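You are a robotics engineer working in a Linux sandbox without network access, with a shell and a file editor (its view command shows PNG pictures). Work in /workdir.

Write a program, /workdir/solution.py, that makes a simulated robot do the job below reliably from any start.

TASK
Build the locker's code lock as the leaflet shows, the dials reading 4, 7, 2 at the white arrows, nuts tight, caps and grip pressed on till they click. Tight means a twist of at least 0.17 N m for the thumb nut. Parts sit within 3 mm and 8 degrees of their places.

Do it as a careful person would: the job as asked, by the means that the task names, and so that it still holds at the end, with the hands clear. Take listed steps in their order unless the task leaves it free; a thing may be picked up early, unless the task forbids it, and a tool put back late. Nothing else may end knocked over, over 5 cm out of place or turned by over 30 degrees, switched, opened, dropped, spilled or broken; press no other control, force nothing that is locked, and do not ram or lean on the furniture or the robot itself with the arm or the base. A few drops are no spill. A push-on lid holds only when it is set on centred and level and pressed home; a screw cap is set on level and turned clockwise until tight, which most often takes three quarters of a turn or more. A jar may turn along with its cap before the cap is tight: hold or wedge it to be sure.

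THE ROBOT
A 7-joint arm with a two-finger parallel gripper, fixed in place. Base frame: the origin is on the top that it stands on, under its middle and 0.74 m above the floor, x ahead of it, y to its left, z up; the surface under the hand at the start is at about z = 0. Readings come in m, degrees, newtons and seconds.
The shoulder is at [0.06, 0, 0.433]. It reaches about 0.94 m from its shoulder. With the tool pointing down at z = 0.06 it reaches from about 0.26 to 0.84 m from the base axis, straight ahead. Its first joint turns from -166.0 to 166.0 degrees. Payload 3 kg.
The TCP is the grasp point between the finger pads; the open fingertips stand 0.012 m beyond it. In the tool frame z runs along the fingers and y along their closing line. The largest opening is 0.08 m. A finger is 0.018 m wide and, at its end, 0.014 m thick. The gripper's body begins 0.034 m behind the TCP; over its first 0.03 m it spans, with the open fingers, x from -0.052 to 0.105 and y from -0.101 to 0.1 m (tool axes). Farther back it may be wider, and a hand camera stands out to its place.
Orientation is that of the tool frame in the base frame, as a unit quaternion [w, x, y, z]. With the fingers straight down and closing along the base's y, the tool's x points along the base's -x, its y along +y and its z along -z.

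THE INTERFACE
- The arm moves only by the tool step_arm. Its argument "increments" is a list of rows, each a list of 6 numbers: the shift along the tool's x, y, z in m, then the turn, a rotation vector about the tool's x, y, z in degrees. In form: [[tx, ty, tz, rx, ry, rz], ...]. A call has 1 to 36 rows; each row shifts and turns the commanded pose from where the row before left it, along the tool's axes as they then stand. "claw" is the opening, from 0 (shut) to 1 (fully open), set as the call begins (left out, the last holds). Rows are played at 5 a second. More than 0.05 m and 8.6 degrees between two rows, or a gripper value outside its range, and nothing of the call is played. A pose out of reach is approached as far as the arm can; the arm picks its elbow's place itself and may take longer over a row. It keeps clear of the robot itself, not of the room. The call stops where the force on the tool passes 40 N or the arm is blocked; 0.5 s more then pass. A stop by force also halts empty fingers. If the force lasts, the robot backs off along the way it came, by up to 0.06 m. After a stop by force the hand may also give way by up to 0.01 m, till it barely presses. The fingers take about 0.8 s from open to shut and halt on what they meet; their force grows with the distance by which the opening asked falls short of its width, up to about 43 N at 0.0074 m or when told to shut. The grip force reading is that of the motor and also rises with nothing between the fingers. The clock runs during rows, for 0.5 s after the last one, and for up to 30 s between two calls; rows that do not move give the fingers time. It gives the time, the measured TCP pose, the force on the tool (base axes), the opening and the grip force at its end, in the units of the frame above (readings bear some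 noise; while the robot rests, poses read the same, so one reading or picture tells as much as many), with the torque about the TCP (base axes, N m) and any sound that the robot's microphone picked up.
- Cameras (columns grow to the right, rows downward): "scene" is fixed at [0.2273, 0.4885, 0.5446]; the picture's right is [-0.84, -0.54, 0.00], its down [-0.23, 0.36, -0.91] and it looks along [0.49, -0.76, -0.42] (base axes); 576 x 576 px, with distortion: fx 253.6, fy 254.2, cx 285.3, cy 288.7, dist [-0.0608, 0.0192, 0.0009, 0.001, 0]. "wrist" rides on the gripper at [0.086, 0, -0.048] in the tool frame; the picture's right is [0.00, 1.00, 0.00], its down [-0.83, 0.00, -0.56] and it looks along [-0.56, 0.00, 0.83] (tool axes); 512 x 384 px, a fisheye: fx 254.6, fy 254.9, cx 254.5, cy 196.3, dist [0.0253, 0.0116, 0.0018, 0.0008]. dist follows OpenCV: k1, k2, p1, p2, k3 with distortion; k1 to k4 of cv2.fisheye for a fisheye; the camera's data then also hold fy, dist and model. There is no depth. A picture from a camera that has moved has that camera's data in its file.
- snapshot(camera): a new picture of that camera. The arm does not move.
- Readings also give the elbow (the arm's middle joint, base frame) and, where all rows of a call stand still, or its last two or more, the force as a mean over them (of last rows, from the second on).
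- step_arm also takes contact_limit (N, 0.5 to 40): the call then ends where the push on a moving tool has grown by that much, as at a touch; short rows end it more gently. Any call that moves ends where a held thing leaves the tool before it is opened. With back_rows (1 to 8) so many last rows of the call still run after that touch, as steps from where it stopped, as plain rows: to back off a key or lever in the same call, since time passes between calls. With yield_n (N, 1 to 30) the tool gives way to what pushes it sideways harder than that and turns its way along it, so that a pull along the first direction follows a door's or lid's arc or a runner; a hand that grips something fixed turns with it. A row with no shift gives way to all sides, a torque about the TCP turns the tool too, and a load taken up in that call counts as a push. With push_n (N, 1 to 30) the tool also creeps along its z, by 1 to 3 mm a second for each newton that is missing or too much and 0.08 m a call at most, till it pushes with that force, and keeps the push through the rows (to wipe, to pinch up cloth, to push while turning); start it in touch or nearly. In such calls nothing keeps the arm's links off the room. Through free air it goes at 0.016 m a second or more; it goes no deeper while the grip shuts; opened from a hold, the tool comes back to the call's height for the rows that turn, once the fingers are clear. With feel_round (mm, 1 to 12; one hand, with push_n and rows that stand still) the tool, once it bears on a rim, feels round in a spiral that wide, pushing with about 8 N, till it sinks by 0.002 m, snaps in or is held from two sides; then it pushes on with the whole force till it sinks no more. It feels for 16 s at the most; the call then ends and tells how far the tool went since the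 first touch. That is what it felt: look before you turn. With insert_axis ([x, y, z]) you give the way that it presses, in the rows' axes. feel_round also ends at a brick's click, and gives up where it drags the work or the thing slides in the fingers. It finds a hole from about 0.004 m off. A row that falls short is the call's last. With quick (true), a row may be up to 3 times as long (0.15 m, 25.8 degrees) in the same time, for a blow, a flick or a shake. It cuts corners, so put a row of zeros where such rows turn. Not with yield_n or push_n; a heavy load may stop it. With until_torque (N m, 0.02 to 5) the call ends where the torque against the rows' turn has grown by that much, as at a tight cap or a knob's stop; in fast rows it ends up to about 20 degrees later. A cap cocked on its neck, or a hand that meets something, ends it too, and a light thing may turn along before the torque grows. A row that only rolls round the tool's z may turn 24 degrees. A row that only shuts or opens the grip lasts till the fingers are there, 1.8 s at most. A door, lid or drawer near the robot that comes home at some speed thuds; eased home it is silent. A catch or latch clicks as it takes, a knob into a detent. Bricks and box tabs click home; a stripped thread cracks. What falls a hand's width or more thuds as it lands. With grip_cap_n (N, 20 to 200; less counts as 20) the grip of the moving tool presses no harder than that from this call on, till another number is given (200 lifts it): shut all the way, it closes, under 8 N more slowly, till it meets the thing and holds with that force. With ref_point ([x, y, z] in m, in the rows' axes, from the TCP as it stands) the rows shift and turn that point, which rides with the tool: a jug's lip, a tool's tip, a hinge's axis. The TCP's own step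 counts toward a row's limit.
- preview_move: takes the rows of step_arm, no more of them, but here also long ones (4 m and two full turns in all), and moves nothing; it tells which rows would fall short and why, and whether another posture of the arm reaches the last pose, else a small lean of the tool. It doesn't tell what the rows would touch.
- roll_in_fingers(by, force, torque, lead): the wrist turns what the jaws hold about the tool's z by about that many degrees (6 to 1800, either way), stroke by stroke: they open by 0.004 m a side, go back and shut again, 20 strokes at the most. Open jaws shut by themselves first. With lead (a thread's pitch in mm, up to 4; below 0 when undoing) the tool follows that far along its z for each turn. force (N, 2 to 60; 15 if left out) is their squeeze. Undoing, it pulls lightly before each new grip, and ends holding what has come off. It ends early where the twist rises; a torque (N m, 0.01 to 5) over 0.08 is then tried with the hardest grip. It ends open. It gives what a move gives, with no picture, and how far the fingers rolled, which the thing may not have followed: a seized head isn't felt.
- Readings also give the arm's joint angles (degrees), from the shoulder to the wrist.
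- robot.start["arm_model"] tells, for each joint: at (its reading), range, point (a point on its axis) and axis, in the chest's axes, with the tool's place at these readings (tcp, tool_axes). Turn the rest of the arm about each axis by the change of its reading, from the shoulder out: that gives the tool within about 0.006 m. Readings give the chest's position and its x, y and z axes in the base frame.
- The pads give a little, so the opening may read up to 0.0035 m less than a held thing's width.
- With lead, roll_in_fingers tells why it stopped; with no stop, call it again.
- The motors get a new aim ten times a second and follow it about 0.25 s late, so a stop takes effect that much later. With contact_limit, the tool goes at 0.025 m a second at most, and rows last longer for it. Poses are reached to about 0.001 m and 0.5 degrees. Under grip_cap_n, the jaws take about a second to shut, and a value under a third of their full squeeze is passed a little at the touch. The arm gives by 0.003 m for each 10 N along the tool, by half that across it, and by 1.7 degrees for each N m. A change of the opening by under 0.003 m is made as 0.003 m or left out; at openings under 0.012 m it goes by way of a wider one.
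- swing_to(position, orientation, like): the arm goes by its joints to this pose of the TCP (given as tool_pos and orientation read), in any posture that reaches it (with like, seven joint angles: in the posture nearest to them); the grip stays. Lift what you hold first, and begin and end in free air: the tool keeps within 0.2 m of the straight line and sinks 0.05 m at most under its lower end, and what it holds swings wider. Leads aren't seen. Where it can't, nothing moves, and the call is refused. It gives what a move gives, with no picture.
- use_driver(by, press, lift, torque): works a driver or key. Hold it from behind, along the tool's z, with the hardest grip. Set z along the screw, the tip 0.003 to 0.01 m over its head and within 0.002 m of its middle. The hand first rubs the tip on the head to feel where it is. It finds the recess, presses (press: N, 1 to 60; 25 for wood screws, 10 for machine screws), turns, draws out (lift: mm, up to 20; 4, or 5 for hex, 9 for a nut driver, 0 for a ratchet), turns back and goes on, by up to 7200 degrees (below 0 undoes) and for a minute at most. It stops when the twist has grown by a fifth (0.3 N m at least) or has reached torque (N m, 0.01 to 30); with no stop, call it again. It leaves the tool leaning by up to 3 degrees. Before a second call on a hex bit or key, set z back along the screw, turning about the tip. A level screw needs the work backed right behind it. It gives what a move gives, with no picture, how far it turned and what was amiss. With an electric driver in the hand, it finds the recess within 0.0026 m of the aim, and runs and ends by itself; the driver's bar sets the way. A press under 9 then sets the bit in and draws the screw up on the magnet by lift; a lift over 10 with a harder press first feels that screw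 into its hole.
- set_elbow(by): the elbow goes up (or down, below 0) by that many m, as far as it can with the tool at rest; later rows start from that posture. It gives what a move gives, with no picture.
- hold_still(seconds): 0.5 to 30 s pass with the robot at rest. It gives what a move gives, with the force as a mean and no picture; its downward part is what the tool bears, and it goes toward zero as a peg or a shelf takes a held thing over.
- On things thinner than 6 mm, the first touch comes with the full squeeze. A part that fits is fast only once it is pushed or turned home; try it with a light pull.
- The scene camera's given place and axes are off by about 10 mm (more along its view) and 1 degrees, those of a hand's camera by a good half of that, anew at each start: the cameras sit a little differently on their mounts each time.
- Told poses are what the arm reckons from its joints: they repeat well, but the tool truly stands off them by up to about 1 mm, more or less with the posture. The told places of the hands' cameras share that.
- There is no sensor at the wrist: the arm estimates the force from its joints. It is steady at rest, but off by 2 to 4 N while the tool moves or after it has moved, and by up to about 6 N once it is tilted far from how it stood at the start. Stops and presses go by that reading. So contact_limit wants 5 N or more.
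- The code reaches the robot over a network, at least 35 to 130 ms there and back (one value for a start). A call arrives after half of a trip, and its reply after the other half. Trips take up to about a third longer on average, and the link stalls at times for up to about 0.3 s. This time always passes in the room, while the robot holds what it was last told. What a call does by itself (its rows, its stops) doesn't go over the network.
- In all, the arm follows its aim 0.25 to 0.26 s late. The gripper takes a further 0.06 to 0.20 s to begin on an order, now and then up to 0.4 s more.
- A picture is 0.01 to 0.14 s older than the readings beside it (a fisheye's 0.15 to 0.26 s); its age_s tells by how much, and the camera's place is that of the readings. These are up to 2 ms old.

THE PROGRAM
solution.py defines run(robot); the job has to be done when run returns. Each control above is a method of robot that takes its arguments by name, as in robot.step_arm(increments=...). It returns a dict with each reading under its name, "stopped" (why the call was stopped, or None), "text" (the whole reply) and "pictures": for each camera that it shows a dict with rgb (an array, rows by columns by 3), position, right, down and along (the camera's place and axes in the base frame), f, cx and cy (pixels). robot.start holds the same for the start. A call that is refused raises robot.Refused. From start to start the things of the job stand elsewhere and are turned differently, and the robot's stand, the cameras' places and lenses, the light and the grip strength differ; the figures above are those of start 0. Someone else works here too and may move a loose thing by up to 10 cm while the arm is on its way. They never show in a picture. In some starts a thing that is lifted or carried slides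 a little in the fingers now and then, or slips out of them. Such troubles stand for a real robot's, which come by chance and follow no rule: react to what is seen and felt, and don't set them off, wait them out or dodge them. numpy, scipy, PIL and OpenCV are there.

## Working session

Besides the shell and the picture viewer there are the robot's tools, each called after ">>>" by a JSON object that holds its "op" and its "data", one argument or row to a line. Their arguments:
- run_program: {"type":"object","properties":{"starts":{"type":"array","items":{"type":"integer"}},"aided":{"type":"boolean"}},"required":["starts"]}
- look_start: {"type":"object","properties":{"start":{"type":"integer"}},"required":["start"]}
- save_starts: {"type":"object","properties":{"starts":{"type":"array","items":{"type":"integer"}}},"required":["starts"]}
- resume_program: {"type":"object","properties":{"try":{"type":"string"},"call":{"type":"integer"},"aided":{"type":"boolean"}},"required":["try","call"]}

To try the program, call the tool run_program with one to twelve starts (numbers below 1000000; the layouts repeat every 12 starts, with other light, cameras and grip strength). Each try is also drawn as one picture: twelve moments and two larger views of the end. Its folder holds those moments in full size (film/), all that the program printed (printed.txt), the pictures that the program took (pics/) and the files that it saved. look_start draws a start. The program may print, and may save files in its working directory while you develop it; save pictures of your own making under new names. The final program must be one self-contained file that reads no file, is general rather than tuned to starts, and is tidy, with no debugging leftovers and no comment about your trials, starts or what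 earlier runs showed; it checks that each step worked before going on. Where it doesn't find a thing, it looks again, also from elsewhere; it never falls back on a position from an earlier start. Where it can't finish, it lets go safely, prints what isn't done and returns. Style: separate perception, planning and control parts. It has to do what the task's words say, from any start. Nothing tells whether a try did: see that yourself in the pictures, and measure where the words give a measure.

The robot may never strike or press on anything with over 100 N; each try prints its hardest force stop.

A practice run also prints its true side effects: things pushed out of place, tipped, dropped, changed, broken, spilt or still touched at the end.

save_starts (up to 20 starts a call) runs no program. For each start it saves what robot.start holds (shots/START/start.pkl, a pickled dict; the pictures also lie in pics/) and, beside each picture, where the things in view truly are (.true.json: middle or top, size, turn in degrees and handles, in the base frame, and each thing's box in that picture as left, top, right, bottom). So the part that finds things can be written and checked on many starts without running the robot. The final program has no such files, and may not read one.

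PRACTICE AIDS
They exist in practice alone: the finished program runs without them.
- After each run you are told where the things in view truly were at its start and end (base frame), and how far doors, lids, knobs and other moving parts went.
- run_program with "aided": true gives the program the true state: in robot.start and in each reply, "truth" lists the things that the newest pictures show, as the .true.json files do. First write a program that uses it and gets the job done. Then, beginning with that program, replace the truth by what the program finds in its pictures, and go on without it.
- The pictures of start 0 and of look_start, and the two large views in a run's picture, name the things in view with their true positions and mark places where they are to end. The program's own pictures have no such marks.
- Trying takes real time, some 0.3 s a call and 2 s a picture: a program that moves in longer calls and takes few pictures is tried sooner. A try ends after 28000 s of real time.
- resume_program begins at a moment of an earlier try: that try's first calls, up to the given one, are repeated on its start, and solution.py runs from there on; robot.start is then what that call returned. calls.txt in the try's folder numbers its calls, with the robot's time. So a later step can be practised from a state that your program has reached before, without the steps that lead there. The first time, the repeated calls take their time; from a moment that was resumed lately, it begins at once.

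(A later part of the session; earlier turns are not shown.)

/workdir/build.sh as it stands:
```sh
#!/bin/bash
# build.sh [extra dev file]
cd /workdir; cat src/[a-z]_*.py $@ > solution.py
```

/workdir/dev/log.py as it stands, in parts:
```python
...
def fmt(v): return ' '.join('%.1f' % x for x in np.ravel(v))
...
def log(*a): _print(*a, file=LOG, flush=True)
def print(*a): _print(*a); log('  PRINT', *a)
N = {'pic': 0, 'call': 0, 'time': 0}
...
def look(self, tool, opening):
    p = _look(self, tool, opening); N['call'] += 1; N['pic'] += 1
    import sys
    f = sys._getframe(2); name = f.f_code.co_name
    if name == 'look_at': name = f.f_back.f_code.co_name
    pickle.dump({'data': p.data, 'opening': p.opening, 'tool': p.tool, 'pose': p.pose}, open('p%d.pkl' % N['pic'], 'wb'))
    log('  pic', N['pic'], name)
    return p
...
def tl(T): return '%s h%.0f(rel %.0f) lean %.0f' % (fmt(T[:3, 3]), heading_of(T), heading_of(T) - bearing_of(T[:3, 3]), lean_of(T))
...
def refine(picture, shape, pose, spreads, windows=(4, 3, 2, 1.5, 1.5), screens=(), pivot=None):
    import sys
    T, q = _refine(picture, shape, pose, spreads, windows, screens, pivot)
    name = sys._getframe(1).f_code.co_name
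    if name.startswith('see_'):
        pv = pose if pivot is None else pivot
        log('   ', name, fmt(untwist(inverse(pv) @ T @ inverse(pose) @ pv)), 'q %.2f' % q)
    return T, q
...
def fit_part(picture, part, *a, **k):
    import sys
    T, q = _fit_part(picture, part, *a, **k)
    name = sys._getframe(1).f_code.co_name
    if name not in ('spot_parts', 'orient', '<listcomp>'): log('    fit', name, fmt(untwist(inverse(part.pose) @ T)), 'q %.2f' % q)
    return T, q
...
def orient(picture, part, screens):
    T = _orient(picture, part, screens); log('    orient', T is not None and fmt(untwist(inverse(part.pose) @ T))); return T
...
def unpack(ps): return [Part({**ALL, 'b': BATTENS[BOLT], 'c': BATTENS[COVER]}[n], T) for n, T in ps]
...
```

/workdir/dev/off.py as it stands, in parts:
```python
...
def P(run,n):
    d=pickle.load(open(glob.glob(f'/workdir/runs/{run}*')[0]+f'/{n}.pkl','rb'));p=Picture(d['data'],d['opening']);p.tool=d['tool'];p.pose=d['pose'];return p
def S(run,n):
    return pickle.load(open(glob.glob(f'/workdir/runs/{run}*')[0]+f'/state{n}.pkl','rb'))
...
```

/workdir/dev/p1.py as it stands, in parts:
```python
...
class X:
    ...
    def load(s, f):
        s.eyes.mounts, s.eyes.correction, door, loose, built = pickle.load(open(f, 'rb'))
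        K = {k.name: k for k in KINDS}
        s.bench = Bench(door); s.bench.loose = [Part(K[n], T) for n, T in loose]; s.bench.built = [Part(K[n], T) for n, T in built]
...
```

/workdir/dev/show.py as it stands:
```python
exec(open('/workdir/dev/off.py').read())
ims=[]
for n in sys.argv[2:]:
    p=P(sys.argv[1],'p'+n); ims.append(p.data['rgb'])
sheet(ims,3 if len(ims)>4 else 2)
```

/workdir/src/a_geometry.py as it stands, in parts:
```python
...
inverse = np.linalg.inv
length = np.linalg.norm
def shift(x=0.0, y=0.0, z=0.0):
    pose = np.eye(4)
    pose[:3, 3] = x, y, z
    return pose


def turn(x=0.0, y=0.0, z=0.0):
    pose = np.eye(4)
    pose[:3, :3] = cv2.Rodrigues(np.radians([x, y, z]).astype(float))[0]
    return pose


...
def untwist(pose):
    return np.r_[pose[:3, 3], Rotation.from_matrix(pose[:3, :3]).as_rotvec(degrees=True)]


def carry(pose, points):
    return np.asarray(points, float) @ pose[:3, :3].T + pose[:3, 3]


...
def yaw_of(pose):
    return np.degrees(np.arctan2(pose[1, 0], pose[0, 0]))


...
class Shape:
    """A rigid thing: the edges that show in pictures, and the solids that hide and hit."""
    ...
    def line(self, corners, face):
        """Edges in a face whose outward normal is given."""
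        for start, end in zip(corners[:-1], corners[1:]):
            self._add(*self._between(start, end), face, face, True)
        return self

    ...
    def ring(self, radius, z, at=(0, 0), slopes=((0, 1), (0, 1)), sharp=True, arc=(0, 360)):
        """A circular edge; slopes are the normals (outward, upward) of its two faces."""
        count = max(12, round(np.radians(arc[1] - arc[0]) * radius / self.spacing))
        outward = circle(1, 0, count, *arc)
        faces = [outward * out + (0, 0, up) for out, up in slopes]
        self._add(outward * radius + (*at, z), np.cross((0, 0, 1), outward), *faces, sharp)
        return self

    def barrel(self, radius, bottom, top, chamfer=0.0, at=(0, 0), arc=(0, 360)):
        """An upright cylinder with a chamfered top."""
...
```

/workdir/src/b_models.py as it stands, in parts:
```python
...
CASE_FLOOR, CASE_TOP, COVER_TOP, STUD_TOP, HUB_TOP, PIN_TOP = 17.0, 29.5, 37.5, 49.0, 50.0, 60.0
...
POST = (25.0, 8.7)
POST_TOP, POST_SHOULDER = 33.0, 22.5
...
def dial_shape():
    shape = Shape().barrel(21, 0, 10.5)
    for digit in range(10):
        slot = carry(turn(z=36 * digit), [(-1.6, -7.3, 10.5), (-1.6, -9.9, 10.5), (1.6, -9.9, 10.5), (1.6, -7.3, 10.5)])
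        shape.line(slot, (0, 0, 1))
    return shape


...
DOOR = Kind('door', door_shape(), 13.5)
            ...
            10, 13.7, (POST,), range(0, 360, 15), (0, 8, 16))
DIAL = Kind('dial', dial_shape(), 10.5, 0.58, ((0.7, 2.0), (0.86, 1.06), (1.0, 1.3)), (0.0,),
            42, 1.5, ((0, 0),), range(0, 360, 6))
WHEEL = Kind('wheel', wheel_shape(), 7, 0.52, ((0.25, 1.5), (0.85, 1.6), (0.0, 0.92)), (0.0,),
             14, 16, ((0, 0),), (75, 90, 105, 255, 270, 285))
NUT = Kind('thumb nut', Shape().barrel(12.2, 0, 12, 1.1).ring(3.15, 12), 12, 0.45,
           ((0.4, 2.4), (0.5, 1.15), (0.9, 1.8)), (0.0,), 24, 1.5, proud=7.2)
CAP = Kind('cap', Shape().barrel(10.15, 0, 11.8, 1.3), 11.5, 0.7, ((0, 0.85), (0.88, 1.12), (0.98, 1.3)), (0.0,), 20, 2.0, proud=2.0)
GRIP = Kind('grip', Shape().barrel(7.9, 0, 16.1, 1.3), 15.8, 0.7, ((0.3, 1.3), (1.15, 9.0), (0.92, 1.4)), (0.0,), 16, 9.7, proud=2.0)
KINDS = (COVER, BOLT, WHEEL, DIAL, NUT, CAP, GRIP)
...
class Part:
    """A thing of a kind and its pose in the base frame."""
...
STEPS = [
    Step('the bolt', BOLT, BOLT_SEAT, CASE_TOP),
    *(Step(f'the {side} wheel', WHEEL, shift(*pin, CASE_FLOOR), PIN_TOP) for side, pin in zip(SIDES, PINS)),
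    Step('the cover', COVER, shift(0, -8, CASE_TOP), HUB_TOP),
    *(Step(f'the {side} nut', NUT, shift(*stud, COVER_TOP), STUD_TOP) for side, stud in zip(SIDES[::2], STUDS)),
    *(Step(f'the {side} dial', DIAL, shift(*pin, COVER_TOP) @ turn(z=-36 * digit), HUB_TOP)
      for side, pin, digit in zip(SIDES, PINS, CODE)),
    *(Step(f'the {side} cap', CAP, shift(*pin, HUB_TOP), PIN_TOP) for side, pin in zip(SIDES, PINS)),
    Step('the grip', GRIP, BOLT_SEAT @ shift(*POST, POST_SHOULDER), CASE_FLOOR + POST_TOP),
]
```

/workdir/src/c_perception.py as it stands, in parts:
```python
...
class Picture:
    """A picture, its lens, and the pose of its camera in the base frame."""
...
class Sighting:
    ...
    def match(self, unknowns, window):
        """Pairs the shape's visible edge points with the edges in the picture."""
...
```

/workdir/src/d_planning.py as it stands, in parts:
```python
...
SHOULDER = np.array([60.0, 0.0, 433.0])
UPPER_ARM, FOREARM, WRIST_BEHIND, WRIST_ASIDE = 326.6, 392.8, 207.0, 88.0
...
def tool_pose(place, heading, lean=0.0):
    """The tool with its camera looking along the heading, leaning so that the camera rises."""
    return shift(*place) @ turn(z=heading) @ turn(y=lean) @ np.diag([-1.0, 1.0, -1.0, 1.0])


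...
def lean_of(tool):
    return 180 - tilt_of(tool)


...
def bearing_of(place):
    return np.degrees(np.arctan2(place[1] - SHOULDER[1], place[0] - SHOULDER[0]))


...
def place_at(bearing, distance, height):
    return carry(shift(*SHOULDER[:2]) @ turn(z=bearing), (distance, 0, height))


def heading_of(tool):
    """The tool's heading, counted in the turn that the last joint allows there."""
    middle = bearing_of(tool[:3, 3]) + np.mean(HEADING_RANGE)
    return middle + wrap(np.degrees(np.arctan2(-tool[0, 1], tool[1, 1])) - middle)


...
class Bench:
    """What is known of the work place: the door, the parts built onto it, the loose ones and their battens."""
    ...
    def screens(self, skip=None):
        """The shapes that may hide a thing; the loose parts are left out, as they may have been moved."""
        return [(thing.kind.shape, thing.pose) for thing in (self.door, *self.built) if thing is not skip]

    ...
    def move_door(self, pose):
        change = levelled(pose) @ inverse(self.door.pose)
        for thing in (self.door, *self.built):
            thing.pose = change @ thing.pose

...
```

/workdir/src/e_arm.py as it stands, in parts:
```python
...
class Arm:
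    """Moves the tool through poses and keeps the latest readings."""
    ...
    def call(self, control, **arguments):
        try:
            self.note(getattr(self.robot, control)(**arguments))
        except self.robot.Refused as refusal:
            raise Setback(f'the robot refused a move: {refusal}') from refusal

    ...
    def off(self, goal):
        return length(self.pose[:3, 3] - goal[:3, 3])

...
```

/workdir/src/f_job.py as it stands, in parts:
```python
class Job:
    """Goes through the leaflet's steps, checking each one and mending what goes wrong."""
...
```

View /tmp/l1.png

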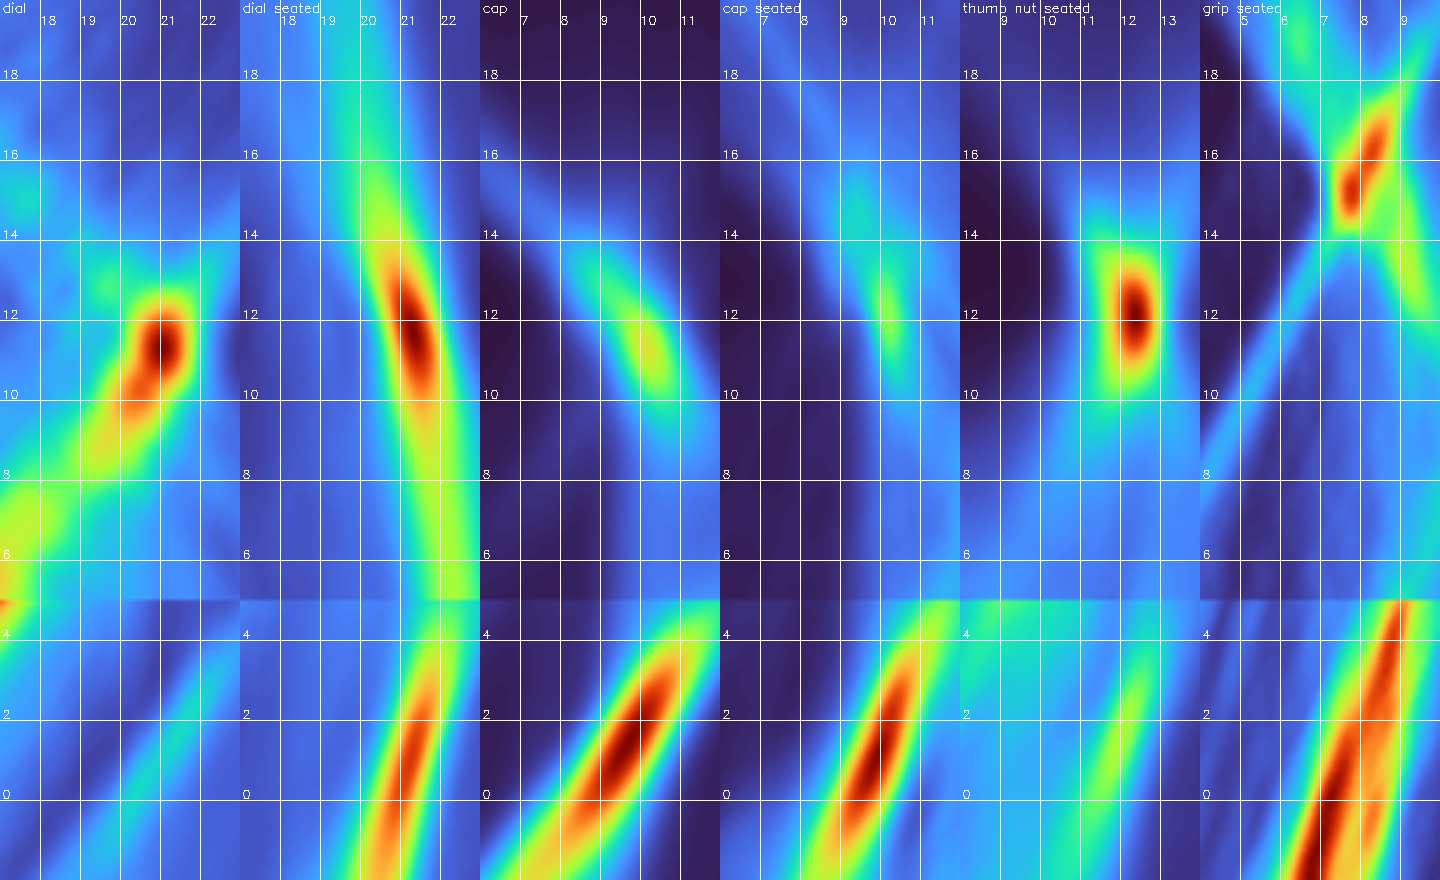

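```bash
cd /workdir && cat > /tmp/prof3.py <<'EOF'
exec(open('/workdir/dev/off.py').read())
import re
D=pickle.load(open('/tmp/prof.pkl','rb'))
# loose views: (inspect, grasp) pairs and in-hand views
pairs={}
K={k.name:k for k in KINDS}
for d in sorted(glob.glob('/workdir/runs/02[13]_*')):
    run=d.split('/')[-1]; step=-1; last=None
    for l in open(d+'/log.txt'):
        if l.startswith('STEP'): step=int(l.split()[1])
        m=re.match(r'  pic (\d+) (\w+)',l)
        if not m or step<0: continue
        if m[2]=='grasp' and last and last[1]=='inspect':
            pairs.setdefault(STEPS[step].kind.name,[]).append([P(run,'p'+last[0]),P(run,'p'+m[1]),None,run,step])
        if m[2]=='aim' and last[1]=='grasp': pairs[STEPS[step].kind.name][-1][2]=P(run,'p'+m[1])
        last=m[1],m[2]
def knob(r,h,c,sharp=False):
    s=Shape().barrel(r,c,h,c); s.ring(r-c,0,slopes=((1,-1),(0,-1)),sharp=False); s.faces[:len(s.faces)//4+1]
    return s
def slots(s,z):
    for digit in range(10): s.line(carry(turn(z=36 * digit), [(-1.6, -7.3, z), (-1.6, -9.9, z), (1.6, -9.9, z), (1.6, -7.3, z)]), (0, 0, 1))
    return s
V={'dial':{'old':DIAL.shape,'a':slots(Shape().barrel(21.05,.9,11.4),12),'b':slots(Shape().barrel(21.05,.7,11.4),11.6),'c':slots(Shape().barrel(21.15,.8,12,.8),12)},
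 'thumb nut':{'old':NUT.shape,'a':Shape().barrel(12.2,1.2,12.2).ring(3.15,13),'b':Shape().barrel(12.2,1,13,1).ring(3.15,13),'c':Shape().barrel(12.2,.8,13,.7).ring(3.3,13)},
 'cap':{'old':CAP.shape,'a':Shape().barrel(10.1,1.3,13,1.3),'b':Shape().barrel(10.05,1.2,12.8,1.3),'c':Shape().barrel(10.05,1.3,12)},
 'grip':{'old':GRIP.shape,'a':Shape().barrel(7.95,1.2,17.4,1.3)},
 'wheel':{'old':WHEEL.shape}}
for name,vs in V.items():
  kind=K[name]
  for vn,sh in vs.items():
    kind.shape=sh; out=[];seat=[]
    for a,g,h,run,step in pairs.get(name,[]):
        z=S(run,step)[2][2,3]
        part=Part(kind,shift(*g.tool[:2,3],z))
        if lean_of(g.tool)>1: continue
        part.pose,q0=fit_part(a,part,[])
        if not kind.round:
            T=orient(a,part,[]); 
            if T is None: continue
            part.pose=T
        T,q=fit_part(g,part,[],(.25,.25,2,.01,.01))
        if q<.35: continue
        row=[q0,q,T[2,3]-z,np.nan,np.nan,np.nan]
        if h is not None:
            held=inverse(tool_pose((*T[:2,3],T[2,3]+kind.tips+12),heading_of(g.tool)))@T
            fits=[refine(h,sh,h.tool@shift(d*.84,0,-d*.54)@held,(3,.3,3,.1,.2,.001 if kind.round else 1),pivot=h.tool) for d in (-1,1)]
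            H,qh=max(fits,key=lambda f:f[1]); e=(inverse(h.tool)@H)[:3,3]-held[:3,3]
            row[3:]=qh,e[0]*.84-e[2]*.54,e[0]*.54+e[2]*.84
        out.append(row)
    for data,op,tool,pose,T in D.get(name+' seated',[])[::3]:
        p=Picture(data,op);p.pose=pose;p.tool=tool
        F,q=fit_part(p,Part(kind,shift(z=.5)@T),[],(.3,.3,3,.01,.01)); seat.append((q,F[2,3]-T[2,3]))
    out=np.array(out)
    print(name,vn,len(out),'qtop qgrasp dz qheld along across',np.nanmedian(out,0),'sd',np.nanstd(out,0)[[2,4,5]],'seated q,z',np.median(seat,0) if seat else '')
EOF
time python /tmp/prof3.py 2>&1 | grep -v Warn
```

```text
dial old 23 qtop qgrasp dz qheld along across [ 0.74  0.67  0.99  0.67  1.21 -0.1 ] sd [0.51 1.5  0.53] seated q,z [0.75 1.47]
dial a 23 qtop qgrasp dz qheld along across [ 0.67  0.76 -0.13  0.81 -0.58  0.73] sd [0.27 1.22 0.52] seated q,z [0.75 0.32]
dial b 23 qtop qgrasp dz qheld along across [0.68 0.71 0.02 0.74 0.1  0.63] sd [0.42 1.26 0.53] seated q,z [0.75 0.39]
dial c 23 qtop qgrasp dz qheld along across [ 0.63  0.76 -0.22  0.89 -0.72  0.77] sd [0.44 1.38 0.54] seated q,z [0.73 0.13]
thumb nut old 11 qtop qgrasp dz qheld along across [ 0.57  0.64  0.87  0.89  0.11 -0.24] sd [0.72 0.71 0.45] seated q,z [0.78 1.44]
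thumb nut a 11 qtop qgrasp dz qheld along across [ 0.59  0.67 -0.27  0.8   0.16  0.4 ] sd [0.4  2.56 0.37] seated q,z [0.79 0.29]
thumb nut b 11 qtop qgrasp dz qheld along across [ 0.6   0.65 -0.35  0.88 -0.6   0.61] sd [0.71 0.71 0.45] seated q,z [0.78 0.41]
thumb nut c 11 qtop qgrasp dz qheld along across [ 0.55  0.62 -0.62  0.85 -1.94  0.6 ] sd [0.7  0.75 0.42] seated q,z [0.75 0.15]
cap old 19 qtop qgrasp dz qheld along across [ 0.95  0.93  0.77  0.93 -1.65 -0.6 ] sd [0.29 0.78 0.61] seated q,z [0.81 2.37]
cap a 19 qtop qgrasp dz qheld along across [ 0.97  0.96 -0.39  0.93 -1.5   0.43] sd [0.28 0.67 0.61] seated q,z [0.79 1.39]
cap b 19 qtop qgrasp dz qheld along across [ 0.93  0.97 -0.17  0.93 -0.83  0.29] sd [0.28 0.62 0.6 ] seated q,z [0.77 1.71]
cap c 19 qtop qgrasp dz qheld along across [ 0.96  0.81 -0.52  0.63 -0.69  0.07] sd [0.25 1.21 0.44] seated q,z [0.71 1.33]
grip old 4 qtop qgrasp dz qheld along across [ 0.99  0.89 -1.02  0.9   1.89 -0.54] sd [0.29 0.57 0.86] seated q,z [0.91 1.66]
grip a 4 qtop qgrasp dz qheld along across [ 0.93  0.85 -2.31  0.92  0.76  0.58] sd [0.27 0.6  0.84] seated q,z [0.91 0.29]
wheel old 26 qtop qgrasp dz qheld along across [ 0.64  0.74 -0.33  0.69 -0.53 -0.15] sd [0.23 1.02 0.34] seated q,z 
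real	0m20.359s
user	0m19.142s
sys	0m1.059s
```

```bash
cd /workdir && python - <<'EOF'
s=open('src/b_models.py').read()
s=s.replace("shape = Shape().barrel(21, 0, 10.5)","shape = Shape().barrel(21.1, 0.8, 12, 0.8)")
s=s.replace("[(-1.6, -7.3, 10.5), (-1.6, -9.9, 10.5), (1.6, -9.9, 10.5), (1.6, -7.3, 10.5)]","[(-1.6, -7.3, 12), (-1.6, -9.9, 12), (1.6, -9.9, 12), (1.6, -7.3, 12)]")
s=s.replace("dial_shape(), 10.5, 0.58,","dial_shape(), 11.7, 0.52,")
s=s.replace("Shape().barrel(12.2, 0, 12, 1.1).ring(3.15, 12), 12, 0.45","Shape().barrel(12.2, 1, 13, 1).ring(3.15, 13), 13, 0.45")
s=s.replace("Shape().barrel(10.15, 0, 11.8, 1.3), 11.5,","Shape().barrel(10.05, 1.2, 12.8, 1.3), 12.8,")
s=s.replace("Shape().barrel(7.9, 0, 16.1, 1.3), 15.8,","Shape().barrel(7.95, 1.2, 17.2, 1.3), 17.2,")
s=s.replace("CAP, shift(*pin, HUB_TOP), PIN_TOP)","CAP, shift(*pin, HUB_TOP + 0.5), PIN_TOP)")
s=s.replace("shift(*POST, POST_SHOULDER), CASE_FLOOR","shift(*POST, POST_SHOULDER + 0.5), CASE_FLOOR")
open('src/b_models.py','w').write(s)
EOF
grep -n "40 N" runs/023_start32/log.txt | cut -c150-260; ls runs/023_start28/film; sed -n '/STEP 6/,/pic 42/p' runs/023_start28/log.txt | tail -3; sed -n 196,214p runs/023_start28/calls.txt | tr '\n' ';'; python dev/show.py 023_start28 41 42 43 44
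```

```text
 measured one [] op 12.7 at 509.5 148.7 65.1
00_0s.png
01_31s.png
02_82s.png
03_143s.png
04_200s.png
05_296s.png
06_466s.png
07_747s.png
08_1039s.png
09_1350s.png
10_1500s.png
11_1733s.png
  PRINT the grip: the door is not where it was
    sink 6.0 err -0.7 -0.3 3.1 F 1.0 0.6 2.1 stop
  PRINT GAVE UP the grip
196 748.6 s step_arm;197 750.6 s roll_in_fingers;198 751.6 s step_arm;199 753.7 s roll_in_fingers;200 754.7 s step_arm;201 756.8 s roll_in_fingers;202 757.8 s step_arm;203 758.8 s step_arm;204 760.4 s step_arm;205 763.9 s step_arm;206 765.9 s step_arm;207 767.7 s step_arm;208 769.1 s step_arm;209 772.0 s step_arm;210 773.2 s set_elbow;211 774.8 s step_arm;212 774.9 s snapshot;213 775.9 s step_arm;214 778.6 s step_arm;
```

View /tmp/l1.png

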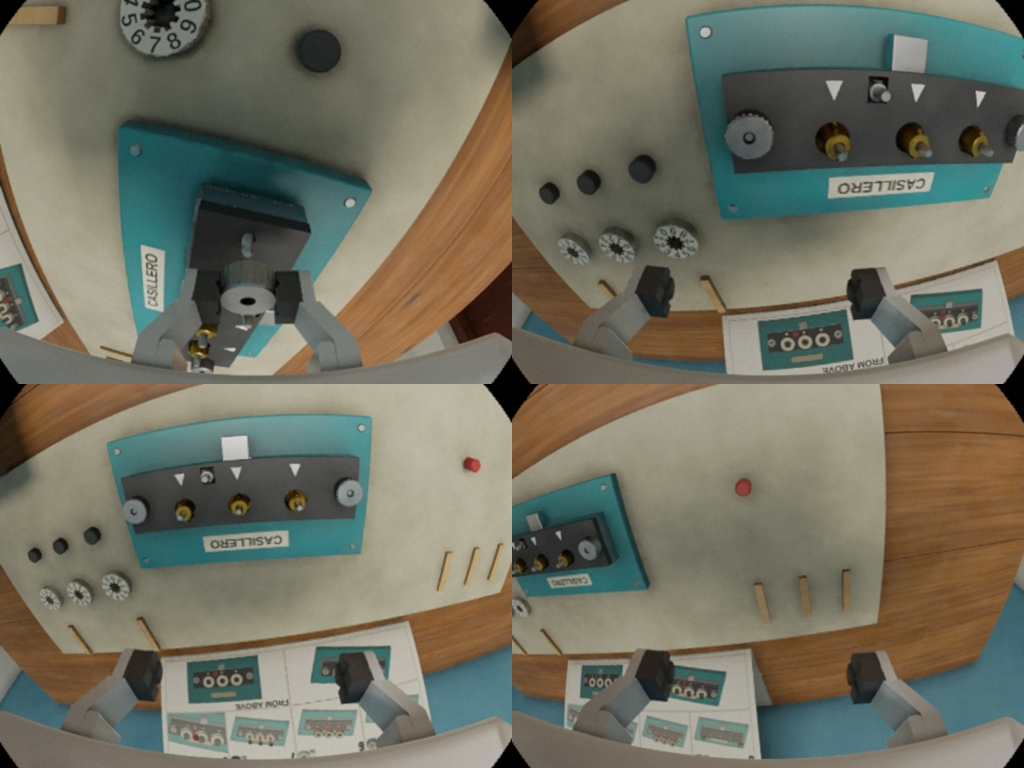

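```bash
cd /workdir && sed -n 180,197p runs/023_start28/calls.txt | tr '\n' ';'; echo; sed -n 130,160p runs/023_start28/calls.txt | tr '\n' ';'; sed -n '/STEP 5/,/STEP 6/p' runs/023_start28/log.txt | cut -c1-170; python -c "
from PIL import Image
im=Image.open('/workdir/runs/023_start28/film/07_747s.png');print(im.size)"
```

```text
180 517.1 s step_arm;181 518.3 s step_arm;182 519.9 s step_arm;183 521.8 s step_arm;184 525.9 s step_arm;185 526.0 s snapshot;186 527.0 s step_arm;187 528.2 s step_arm;188 529.5 s step_arm;189 570.0 s roll_in_fingers;190 572.0 s step_arm;191 630.5 s roll_in_fingers;192 632.5 s step_arm;193 674.0 s roll_in_fingers;194 676.1 s step_arm;195 747.0 s roll_in_fingers;196 748.6 s step_arm;197 750.6 s roll_in_fingers;
130 289.3 s snapshot;131 296.1 s step_arm;132 296.1 s snapshot;133 297.1 s step_arm;134 298.3 s step_arm;135 299.9 s step_arm;136 301.7 s step_arm;137 304.9 s step_arm;138 305.0 s snapshot;139 306.1 s step_arm;140 307.3 s step_arm;141 308.6 s step_arm;142 310.1 s step_arm;143 349.8 s roll_in_fingers;144 355.1 s step_arm;145 395.9 s roll_in_fingers;146 401.2 s step_arm;147 441.9 s roll_in_fingers;148 447.3 s step_arm;149 459.4 s roll_in_fingers;150 461.0 s step_arm;151 462.8 s step_arm;152 463.8 s step_arm;153 465.8 s step_arm;154 467.6 s step_arm;155 469.0 s step_arm;156 471.6 s step_arm;157 471.7 s snapshot;158 476.9 s step_arm;159 478.1 s set_elbow;160 479.7 s step_arm;STEP 5 the left nut call~128 t 285.0
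  pic 32 inspect
  pic 33 grasp
    fit grasp 0.3 -0.1 0.3 0.0 0.0 0.0 q 0.70
    sink 6.0 err -0.1 -0.5 -0.2 F 1.5 0.7 3.1 
  pic 34 aim
    held 0.0 0.0 13.3 change -0.1 0.1 -0.2 -0.0 -0.1 0.0 q 0.92
    see_door -0.2 0.1 -0.1 -0.0 -0.0 -0.1 q 0.83
    sink 6.0 err 0.5 0.4 10.9 F 1.0 1.0 -0.6 stop
    sink 12.0 err 0.3 0.4 9.0 F 2.6 2.0 1.0 stop
    !! t459 the twist at the wrist rose to the torque asked for [] op 35.5 at 267.0 536.9 64.1
    !! t464 stopped in row 2: the torque grew by the amount asked; the commanded pose is now the measured one [] op 23.1 at 267.2 536.4 63.5
  pic 35 see_seated
    see_door 0.3 -0.0 -0.0 0.0 -0.0 0.2 q 0.88
    fit <genexpr> -0.0 0.3 1.7 -0.0 0.0 -0.0 q 0.86
    fit <genexpr> 0.0 0.2 -1.8 -0.0 0.0 -0.0 q 0.86
    fit <genexpr> 0.0 0.2 -5.3 -0.0 0.0 -0.0 q 0.85
  pic 36 see_seated
    see_door -0.0 0.2 0.3 -0.0 -0.1 -0.1 q 0.85
    fit <genexpr> -0.1 -0.1 1.0 -0.0 0.0 0.0 q 0.74
    fit <genexpr> -0.1 -0.0 -2.5 -0.0 0.0 0.0 q 0.74
    fit <genexpr> 0.1 -0.2 3.2 0.0 0.0 -0.0 q 0.30
STEP 6 the right nut call~161 t 479.7
(640, 400)
```

View /workdir/runs/023_start28/film/07_747s.png

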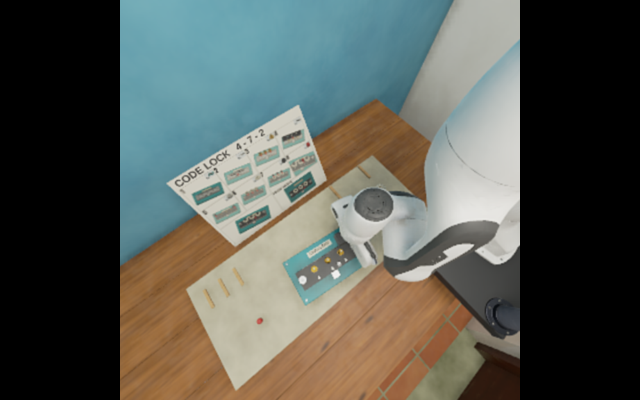

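```bash
cd /workdir && cat > dev/x8.py <<'EOF'

def run(robot):
    job = Job(robot); arm = job.arm
    job.eyes.mounts, job.eyes.correction, board, door, loose, built, battens = pickle.load(open('/workdir/runs/023_start28/state6.pkl', 'rb'))
    b = job.bench = Bench(board); b.door.pose = door; b.built = unpack(built)
    def see(tag):
        p = job.look()
        T, q = refine(p, DOOR.shape, b.door.pose, (5, 5, .5, .05, .05, 2), (12, 9, 7, 5, 4, 3, 2, 1.5), b.screens(b.door))
        b.move_door(T)
        print(tag, 't%.0f' % N['time'], tl(arm.pose), 'stud', fmt(carry(T, (96, -7, 0))), 'yaw %.1f q %.2f' % (yaw_of(T), q), 'op %.1f' % arm.opening, arm.reply['torque'], arm.reply['wrist_force'], arm.stopped, arm.reply['joint angles'])
    see('start')
    for i in range(5):
        arm.call('roll_in_fingers', by=180, lead=1, torque=0.25)
        print(arm.reply['text'].splitlines()[0][:100], [l[:200] for l in arm.reply['text'].splitlines() if 'roll' in l])
        see(i)
        if arm.opening < 5: break
EOF
./build.sh dev/log.py dev/x8.py
```

```text
(no output)
```

>>> {"op": "resume_program", "data": {
  "try": "023_start28",
  "call": 194
}}

```text
start 28: the program ran to its end; ended at 806 s after 11 calls; force stops 0; side effects: none; picture: runs/024_start28/film.png
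truly, at the start (base frame, m): small locker door middle [0.273, 0.442, 0.042], turned -91.0 degrees; lock bolt middle [0.398, 0.755, 0.035], turned -91.0 degrees; lock cover middle [0.423, 0.179, 0.024], turned -91.0 degrees; notched wheel middle [0.236, 0.632, 0.029], turned -41.0 degrees; number dial middle [0.33, 0.251, 0.018], turned -71.0 degrees; notched wheel middle [0.306, 0.631, 0.029], turned -126.0 degrees; number dial middle [0.329, 0.181, 0.018], turned -171.0 degrees; notched wheel middle [0.376, 0.63, 0.029], turned 9.0 degrees; number dial middle [0.328, 0.111, 0.018], turned 39.0 degrees; dial cap middle [0.255, 0.252, 0.019], turned -91.0 degrees; dial cap middle [0.255, 0.192, 0.019], turned -91.0 degrees; dial cap middle [0.254, 0.132, 0.019], turned -91.0 degrees; thumb nut middle [0.317, 0.711, 0.019], turned -91.0 degrees; thumb nut middle [0.318, 0.776, 0.019], turned -91.0 degrees; bolt grip middle [0.247, 0.712, 0.021], turned -91.0 degrees; code lock leaflet middle [0.59, 0.45, 0.133], turned -90.0 degrees
truly, at the end (base frame, m): small locker door middle [0.273, 0.441, 0.042], turned -91.0 degrees; lock bolt middle [0.238, 0.441, 0.046], turned -90.0 degrees; lock cover middle [0.265, 0.441, 0.046], turned -91.0 degrees; notched wheel middle [0.275, 0.441, 0.046], turned -90.0 degrees; number dial middle [0.33, 0.251, 0.018], turned -71.0 degrees; notched wheel middle [0.276, 0.491, 0.046], turned -91.0 degrees; number dial middle [0.329, 0.181, 0.018], turned -171.0 degrees; notched wheel middle [0.274, 0.391, 0.046], turned -91.0 degrees; number dial middle [0.329, 0.111, 0.018], turned 39.0 degrees; dial cap middle [0.255, 0.252, 0.019], turned -91.0 degrees; dial cap middle [0.255, 0.192, 0.019], turned -91.0 degrees; thumb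 nut middle [0.268, 0.537, 0.056], turned -159.0 degrees; thumb nut middle [0.264, 0.345, 0.056], turned -38.0 degrees; bolt grip middle [0.247, 0.712, 0.021], turned -91.0 degrees; cream work board middle [0.303, 0.441, 0.01], turned -91.0 degrees; code lock leaflet middle [0.59, 0.45, 0.133], turned -90.0 degrees
start t676 262.8 343.7 62.3 h237(rel 178) lean 1 stud 264.1 343.7 11.6 yaw -91.0 q 0.83 op 36.5 [-0.1, 0.1, 0.05] [0.5, 1.8, 0.7] None [113.2, 44.5, -38.1, 140.2, 89.1, 25.9, 118.5]
time: 713.0 ['fingers rolled: 180.0']
0 t713 264.0 344.3 62.1 h58(rel -1) lean 2 stud 264.0 344.3 11.6 yaw -90.9 q 0.87 op 80.0 [-0.14, -0.06, -0.02] [-0.8, 1.9, 0.6] None [72.5, 34.2, -2.0, 143.8, 59.7, 1.0, -46.7]
time: 740.6 ['fingers rolled: 167.0']
1 t741 264.5 345.6 62.8 h70(rel 11) lean 2 stud 263.9 344.8 11.4 yaw -90.9 q 0.88 op 36.3 [-0.16, 0.17, 0.06] [1.8, 0.4, 1.8] the twist at the wrist rose to the torque asked for [62.0, 33.0, 2.9, 148.1, 27.5, -3.0, -33.5]
time: 769.3 ['fingers rolled: 180.0']
2 t769 263.6 343.8 63.1 h71(rel 11) lean 2 stud 263.9 344.7 11.4 yaw -90.9 q 0.85 op 35.7 [-0.3, 0.31, -0.03] [2.3, 2.3, 0.6] None [60.5, 32.8, 2.1, 149.5, 15.7, -4.1, -24.1]
time: 781.0 ['fingers rolled: 2.0']
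3 t781 263.6 343.9 63.0 h68(rel 9) lean 2 stud 263.8 344.6 11.5 yaw -91.0 q 0.87 op 35.7 [-0.1, 0.13, 0.0] [0.3, 1.5, 0.0] the twist at the wrist rose to the torque asked for [60.3, 32.8, 2.4, 149.4, 16.5, -4.1, -22.1]
time: 805.9 ['fingers rolled: 180.0']
4 t806 263.5 343.7 63.3 h69(rel 10) lean 2 stud 263.8 344.9 11.4 yaw -91.0 q 0.90 op 35.5 [-0.15, 0.04, 0.08] [0.1, 0.9, 1.0] None [60.2, 32.6, 1.0, 149.8, 8.5, -4.1, -16.7]
```

```bash
cd /workdir
cat > dev/x9.py <<'EOF'

def posture_for(tool):
    flange = carry(tool, (0, 0, -WRIST_BEHIND)) - SHOULDER
    across, along = length(flange[:2]) - WRIST_ASIDE, -flange[2]
    s = np.hypot(across, along); a = np.degrees(np.arctan2(across, along))
    j2 = 165.4 - a - np.degrees(np.arccos((UPPER_ARM ** 2 + s * s - FOREARM ** 2) / (2 * UPPER_ARM * s)))
    j6 = a - np.degrees(np.arccos((FOREARM ** 2 + s * s - UPPER_ARM ** 2) / (2 * FOREARM * s))) - 12.1
    b = bearing_of(tool[:3, 3])
    return [b, j2, 0, 180 - j2 - j6, 0, j6, b - heading_of(tool)]

def run(robot):
    arm = Arm(robot)
    def T(b, r, z, rel): return tool_pose(place_at(b, r, z), b + rel)
    def show(tag, goal): print(tag, 't%.1f' % N['time'], 'J', ' '.join('%.0f' % j for j in arm.reply['joint angles']), 'err', fmt(untwist(inverse(goal) @ arm.pose)), arm.stopped or '')
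    def swing(tag, tool):
        x, y, z, w = Rotation.from_matrix(tool[:3, :3]).as_quat()
        try: arm.call('swing_to', position=(tool[:3, 3] / 1000).tolist(), orientation=[w, x, y, z], like=[float(v) for v in posture_for(tool)])
        except Setback as e: print(e)
        show('swing ' + tag, tool)
    def roll(tag, by):
        goal = arm.pose @ turn(z=by); n = int(abs(by) / 20)
        arm.call('step_arm', increments=[[0, 0, 0, 0, 0, by / n]] * n + [[0] * 6] * 2); show('roll ' + tag, goal)
    def move(tag, tool): arm.move(tool, rest=3); show('move ' + tag, tool)
    for r in (600, 480, 400, 300):
        swing('r%d rel165' % r, T(30, r, 130, 165))
        roll('+120', 120); roll('+120', 120); roll('-240', -240); roll('+240', 240); roll('-240', -240)
        swing('rel-75', T(30, r, 130, -75))
    swing('', T(30, 600, 100, 45))
    move('in', T(30, 250, 100, 45)); move('side', T(70, 250, 100, 45)); move('out', T(70, 600, 100, 45)); move('side', T(10, 600, 100, 45))
    move('in+side', T(60, 300, 100, 45)); move('out+side', T(10, 560, 100, 45))
    move('in+turn', T(40, 260, 100, 180)); move('out+turn', T(10, 560, 100, 0))
    move('in+turn', T(40, 260, 100, -90)); move('turn', T(40, 260, 100, 180)); move('out', T(10, 560, 100, 180))
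    swing('fix', T(10, 560, 100, 45))
    swing('fix', T(10, 500, 200, 45))
EOF
./build.sh dev/log.py dev/x9.py
```

```text
(no output)
```

>>> {"op": "resume_program", "data": {
  "try": "023_start30",
  "call": 1
}}

```text
start 30: the program ran to its end; ended at 165 s after 43 calls; force stops 0; side effects: none; picture: runs/025_start30/film.png
truly, at the start (base frame, m): small locker door middle [0.373, -0.269, 0.042], turned -178.0 degrees; lock bolt middle [0.692, -0.378, 0.035], turned -178.0 degrees; lock cover middle [0.119, -0.433, 0.024], turned -178.0 degrees; notched wheel middle [0.561, -0.222, 0.029], turned -128.0 degrees; number dial middle [0.185, -0.336, 0.018], turned -158.0 degrees; notched wheel middle [0.564, -0.292, 0.029], turned 147.0 degrees; number dial middle [0.115, -0.339, 0.018], turned 102.0 degrees; notched wheel middle [0.567, -0.362, 0.029], turned -78.0 degrees; number dial middle [0.045, -0.342, 0.018], turned -48.0 degrees; dial cap middle [0.182, -0.261, 0.019], turned -178.0 degrees; dial cap middle [0.122, -0.264, 0.019], turned -178.0 degrees; dial cap middle [0.062, -0.266, 0.019], turned -178.0 degrees; thumb nut middle [0.644, -0.299, 0.019], turned -178.0 degrees; thumb nut middle [0.709, -0.296, 0.019], turned -178.0 degrees; bolt grip middle [0.641, -0.229, 0.021], turned -178.0 degrees; cream work board middle [0.374, -0.299, 0.01], turned -178.0 degrees
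truly, at the end (base frame, m): small locker door middle [0.373, -0.269, 0.042], turned -178.0 degrees; lock bolt middle [0.692, -0.378, 0.035], turned -178.0 degrees; lock cover middle [0.119, -0.433, 0.024], turned -178.0 degrees; notched wheel middle [0.561, -0.222, 0.029], turned -128.0 degrees; number dial middle [0.185, -0.336, 0.018], turned -158.0 degrees; notched wheel middle [0.564, -0.292, 0.029], turned 147.0 degrees; number dial middle [0.115, -0.339, 0.018], turned 102.0 degrees; notched wheel middle [0.567, -0.362, 0.029], turned -78.0 degrees; number dial middle [0.045, -0.342, 0.018], turned -48.0 degrees; dial cap middle [0.182, -0.261, 0.019], turned -178.0 degrees; dial cap middle [0.122, -0.264, 0.019], turned -178.0 degrees; dial cap middle [0.062, -0.266, 0.019], turned -178.0 degrees; thumb nut middle [0.644, -0.299, 0.019], turned -178.0 degrees; thumb nut middle [0.709, -0.296, 0.019], turned -178.0 degrees; bolt grip middle [0.641, -0.229, 0.021], turned -178.0 degrees
8 32 19 -68 err 0.2 0.3 -0.3 -0.2 0.3 -0.2 
roll +120 t35.6 J 79 36 -41 135 56 28 36 err -0.0 0.0 0.1 -0.4 -0.1 -0.1 
roll -240 t38.9 J 30 25 -0 139 1 16 -166 err -0.2 0.3 0.1 -0.1 -0.1 0.2 
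roll +240 t42.3 J 80 36 -42 135 56 28 36 err 0.1 0.4 -0.2 0.0 -0.0 -0.2 
roll -240 t45.6 J 30 25 0 139 -0 16 -165 err -0.1 -0.1 -0.0 0.1 -0.1 0.1 
swing rel-75 t52.0 J 32 25 -2 139 2 16 73 err -0.2 -0.2 0.1 -0.1 -0.1 -0.2 
swing r400 rel165 t58.3 J 28 19 1 154 -2 8 -164 err -0.1 0.3 0.1 0.1 0.1 0.1 
roll +120 t60.5 J 57 21 -19 152 37 11 -72 err -0.6 -0.2 -0.4 0.1 0.1 0.1 
roll +120 t62.6 J 80 26 -38 149 60 19 32 err 0.2 -0.6 0.4 -0.1 0.1 -0.2 
roll -240 t66.0 J 30 18 0 154 0 8 -165 err -0.0 0.1 -0.2 -0.0 -0.3 0.0 
roll +240 t69.3 J 80 27 -39 148 60 19 31 err -0.7 0.7 0.3 -0.2 0.1 -0.0 
roll -240 t72.7 J 29 19 1 154 -2 8 -164 err -0.2 -0.1 -0.1 -0.2 0.0 -0.1 
swing rel-75 t79.1 J 31 19 -1 154 1 8 74 err -0.2 0.3 0.1 0.1 -0.1 0.0 
swing r300 rel165 t85.5 J 30 12 -0 170 -2 -3 -163 err -0.3 0.3 0.6 0.0 0.0 0.2 
roll +120 t87.7 J 42 14 1 166 52 -0 -84 err -0.3 -0.2 -0.5 0.1 -0.2 -0.4 
roll +120 t89.8 J 69 16 -22 163 71 6 22 err -0.1 -0.3 0.4 0.3 -0.0 0.1 
roll -240 t93.2 J 30 12 -0 170 0 -3 -165 err 0.4 -0.6 -1.0 -0.0 0.1 0.0 
roll +240 t96.5 J 69 16 -21 163 71 6 22 err 0.2 -0.8 0.6 -0.1 0.1 0.1 
roll -240 t99.9 J 31 12 -0 170 2 -3 -166 err 0.2 -0.1 -0.2 -0.2 -0.0 0.2 
swing rel-75 t106.3 J 31 12 1 170 5 -3 71 err -0.5 0.1 0.0 -0.1 -0.1 0.0 
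swing  t109.8 J 29 41 1 113 -2 26 -44 err 0.0 0.0 -0.1 -0.2 0.0 -0.0 
move in t113.5 J 46 23 -22 174 -28 -18 -22 err -0.7 0.5 1.0 0.2 -0.0 -0.0 
move side t114.8 J 71 23 -22 174 -29 -17 -22 err 51.9 -39.1 0.3 0.3 0.2 14.9 
move out t118.2 J 51 43 17 112 -25 28 -28 err 0.5 -1.3 -0.1 -0.0 -0.3 -0.0 
move side t122.9 J 4 41 6 113 -9 26 -39 err 1.9 0.3 0.1 -0.0 0.3 0.1 
move in+side t127.7 J 65 22 -13 166 -30 -9 -22 err -0.0 -0.7 0.0 0.3 -0.0 0.0 
move out+side t132.1 J 2 38 6 122 -10 21 -38 err 0.3 -0.1 1.5 0.0 0.0 -0.0 
move in+turn t137.4 J 19 22 2 158 -108 1 -90 err 0.8 -0.5 -1.9 -0.1 -0.3 0.1 
move out+turn t144.0 J 10 37 -0 122 1 21 -1 err -0.2 1.5 0.7 -0.2 0.1 -0.3 
move in+turn t147.5 J 25 23 23 172 33 -16 64 err -0.1 -0.6 0.2 -0.1 0.0 0.1 
move turn t156.2 J 55 23 -24 171 -37 -15 -151 err 0.6 -0.0 0.1 -0.0 -0.3 0.1 
move out t159.8 J -4 38 12 121 -20 22 -166 err 0.2 -0.7 0.8 0.3 0.1 0.0 
swing fix t163.4 J 10 37 -0 122 1 22 -45 err 0.2 -0.3 0.2 -0.1 0.2 -0.0 
swing fix t164.8 J 10 16 -0 137 0 27 -45 err 0.2 -0.3 0.2 -0.1 0.1 -0.0
```

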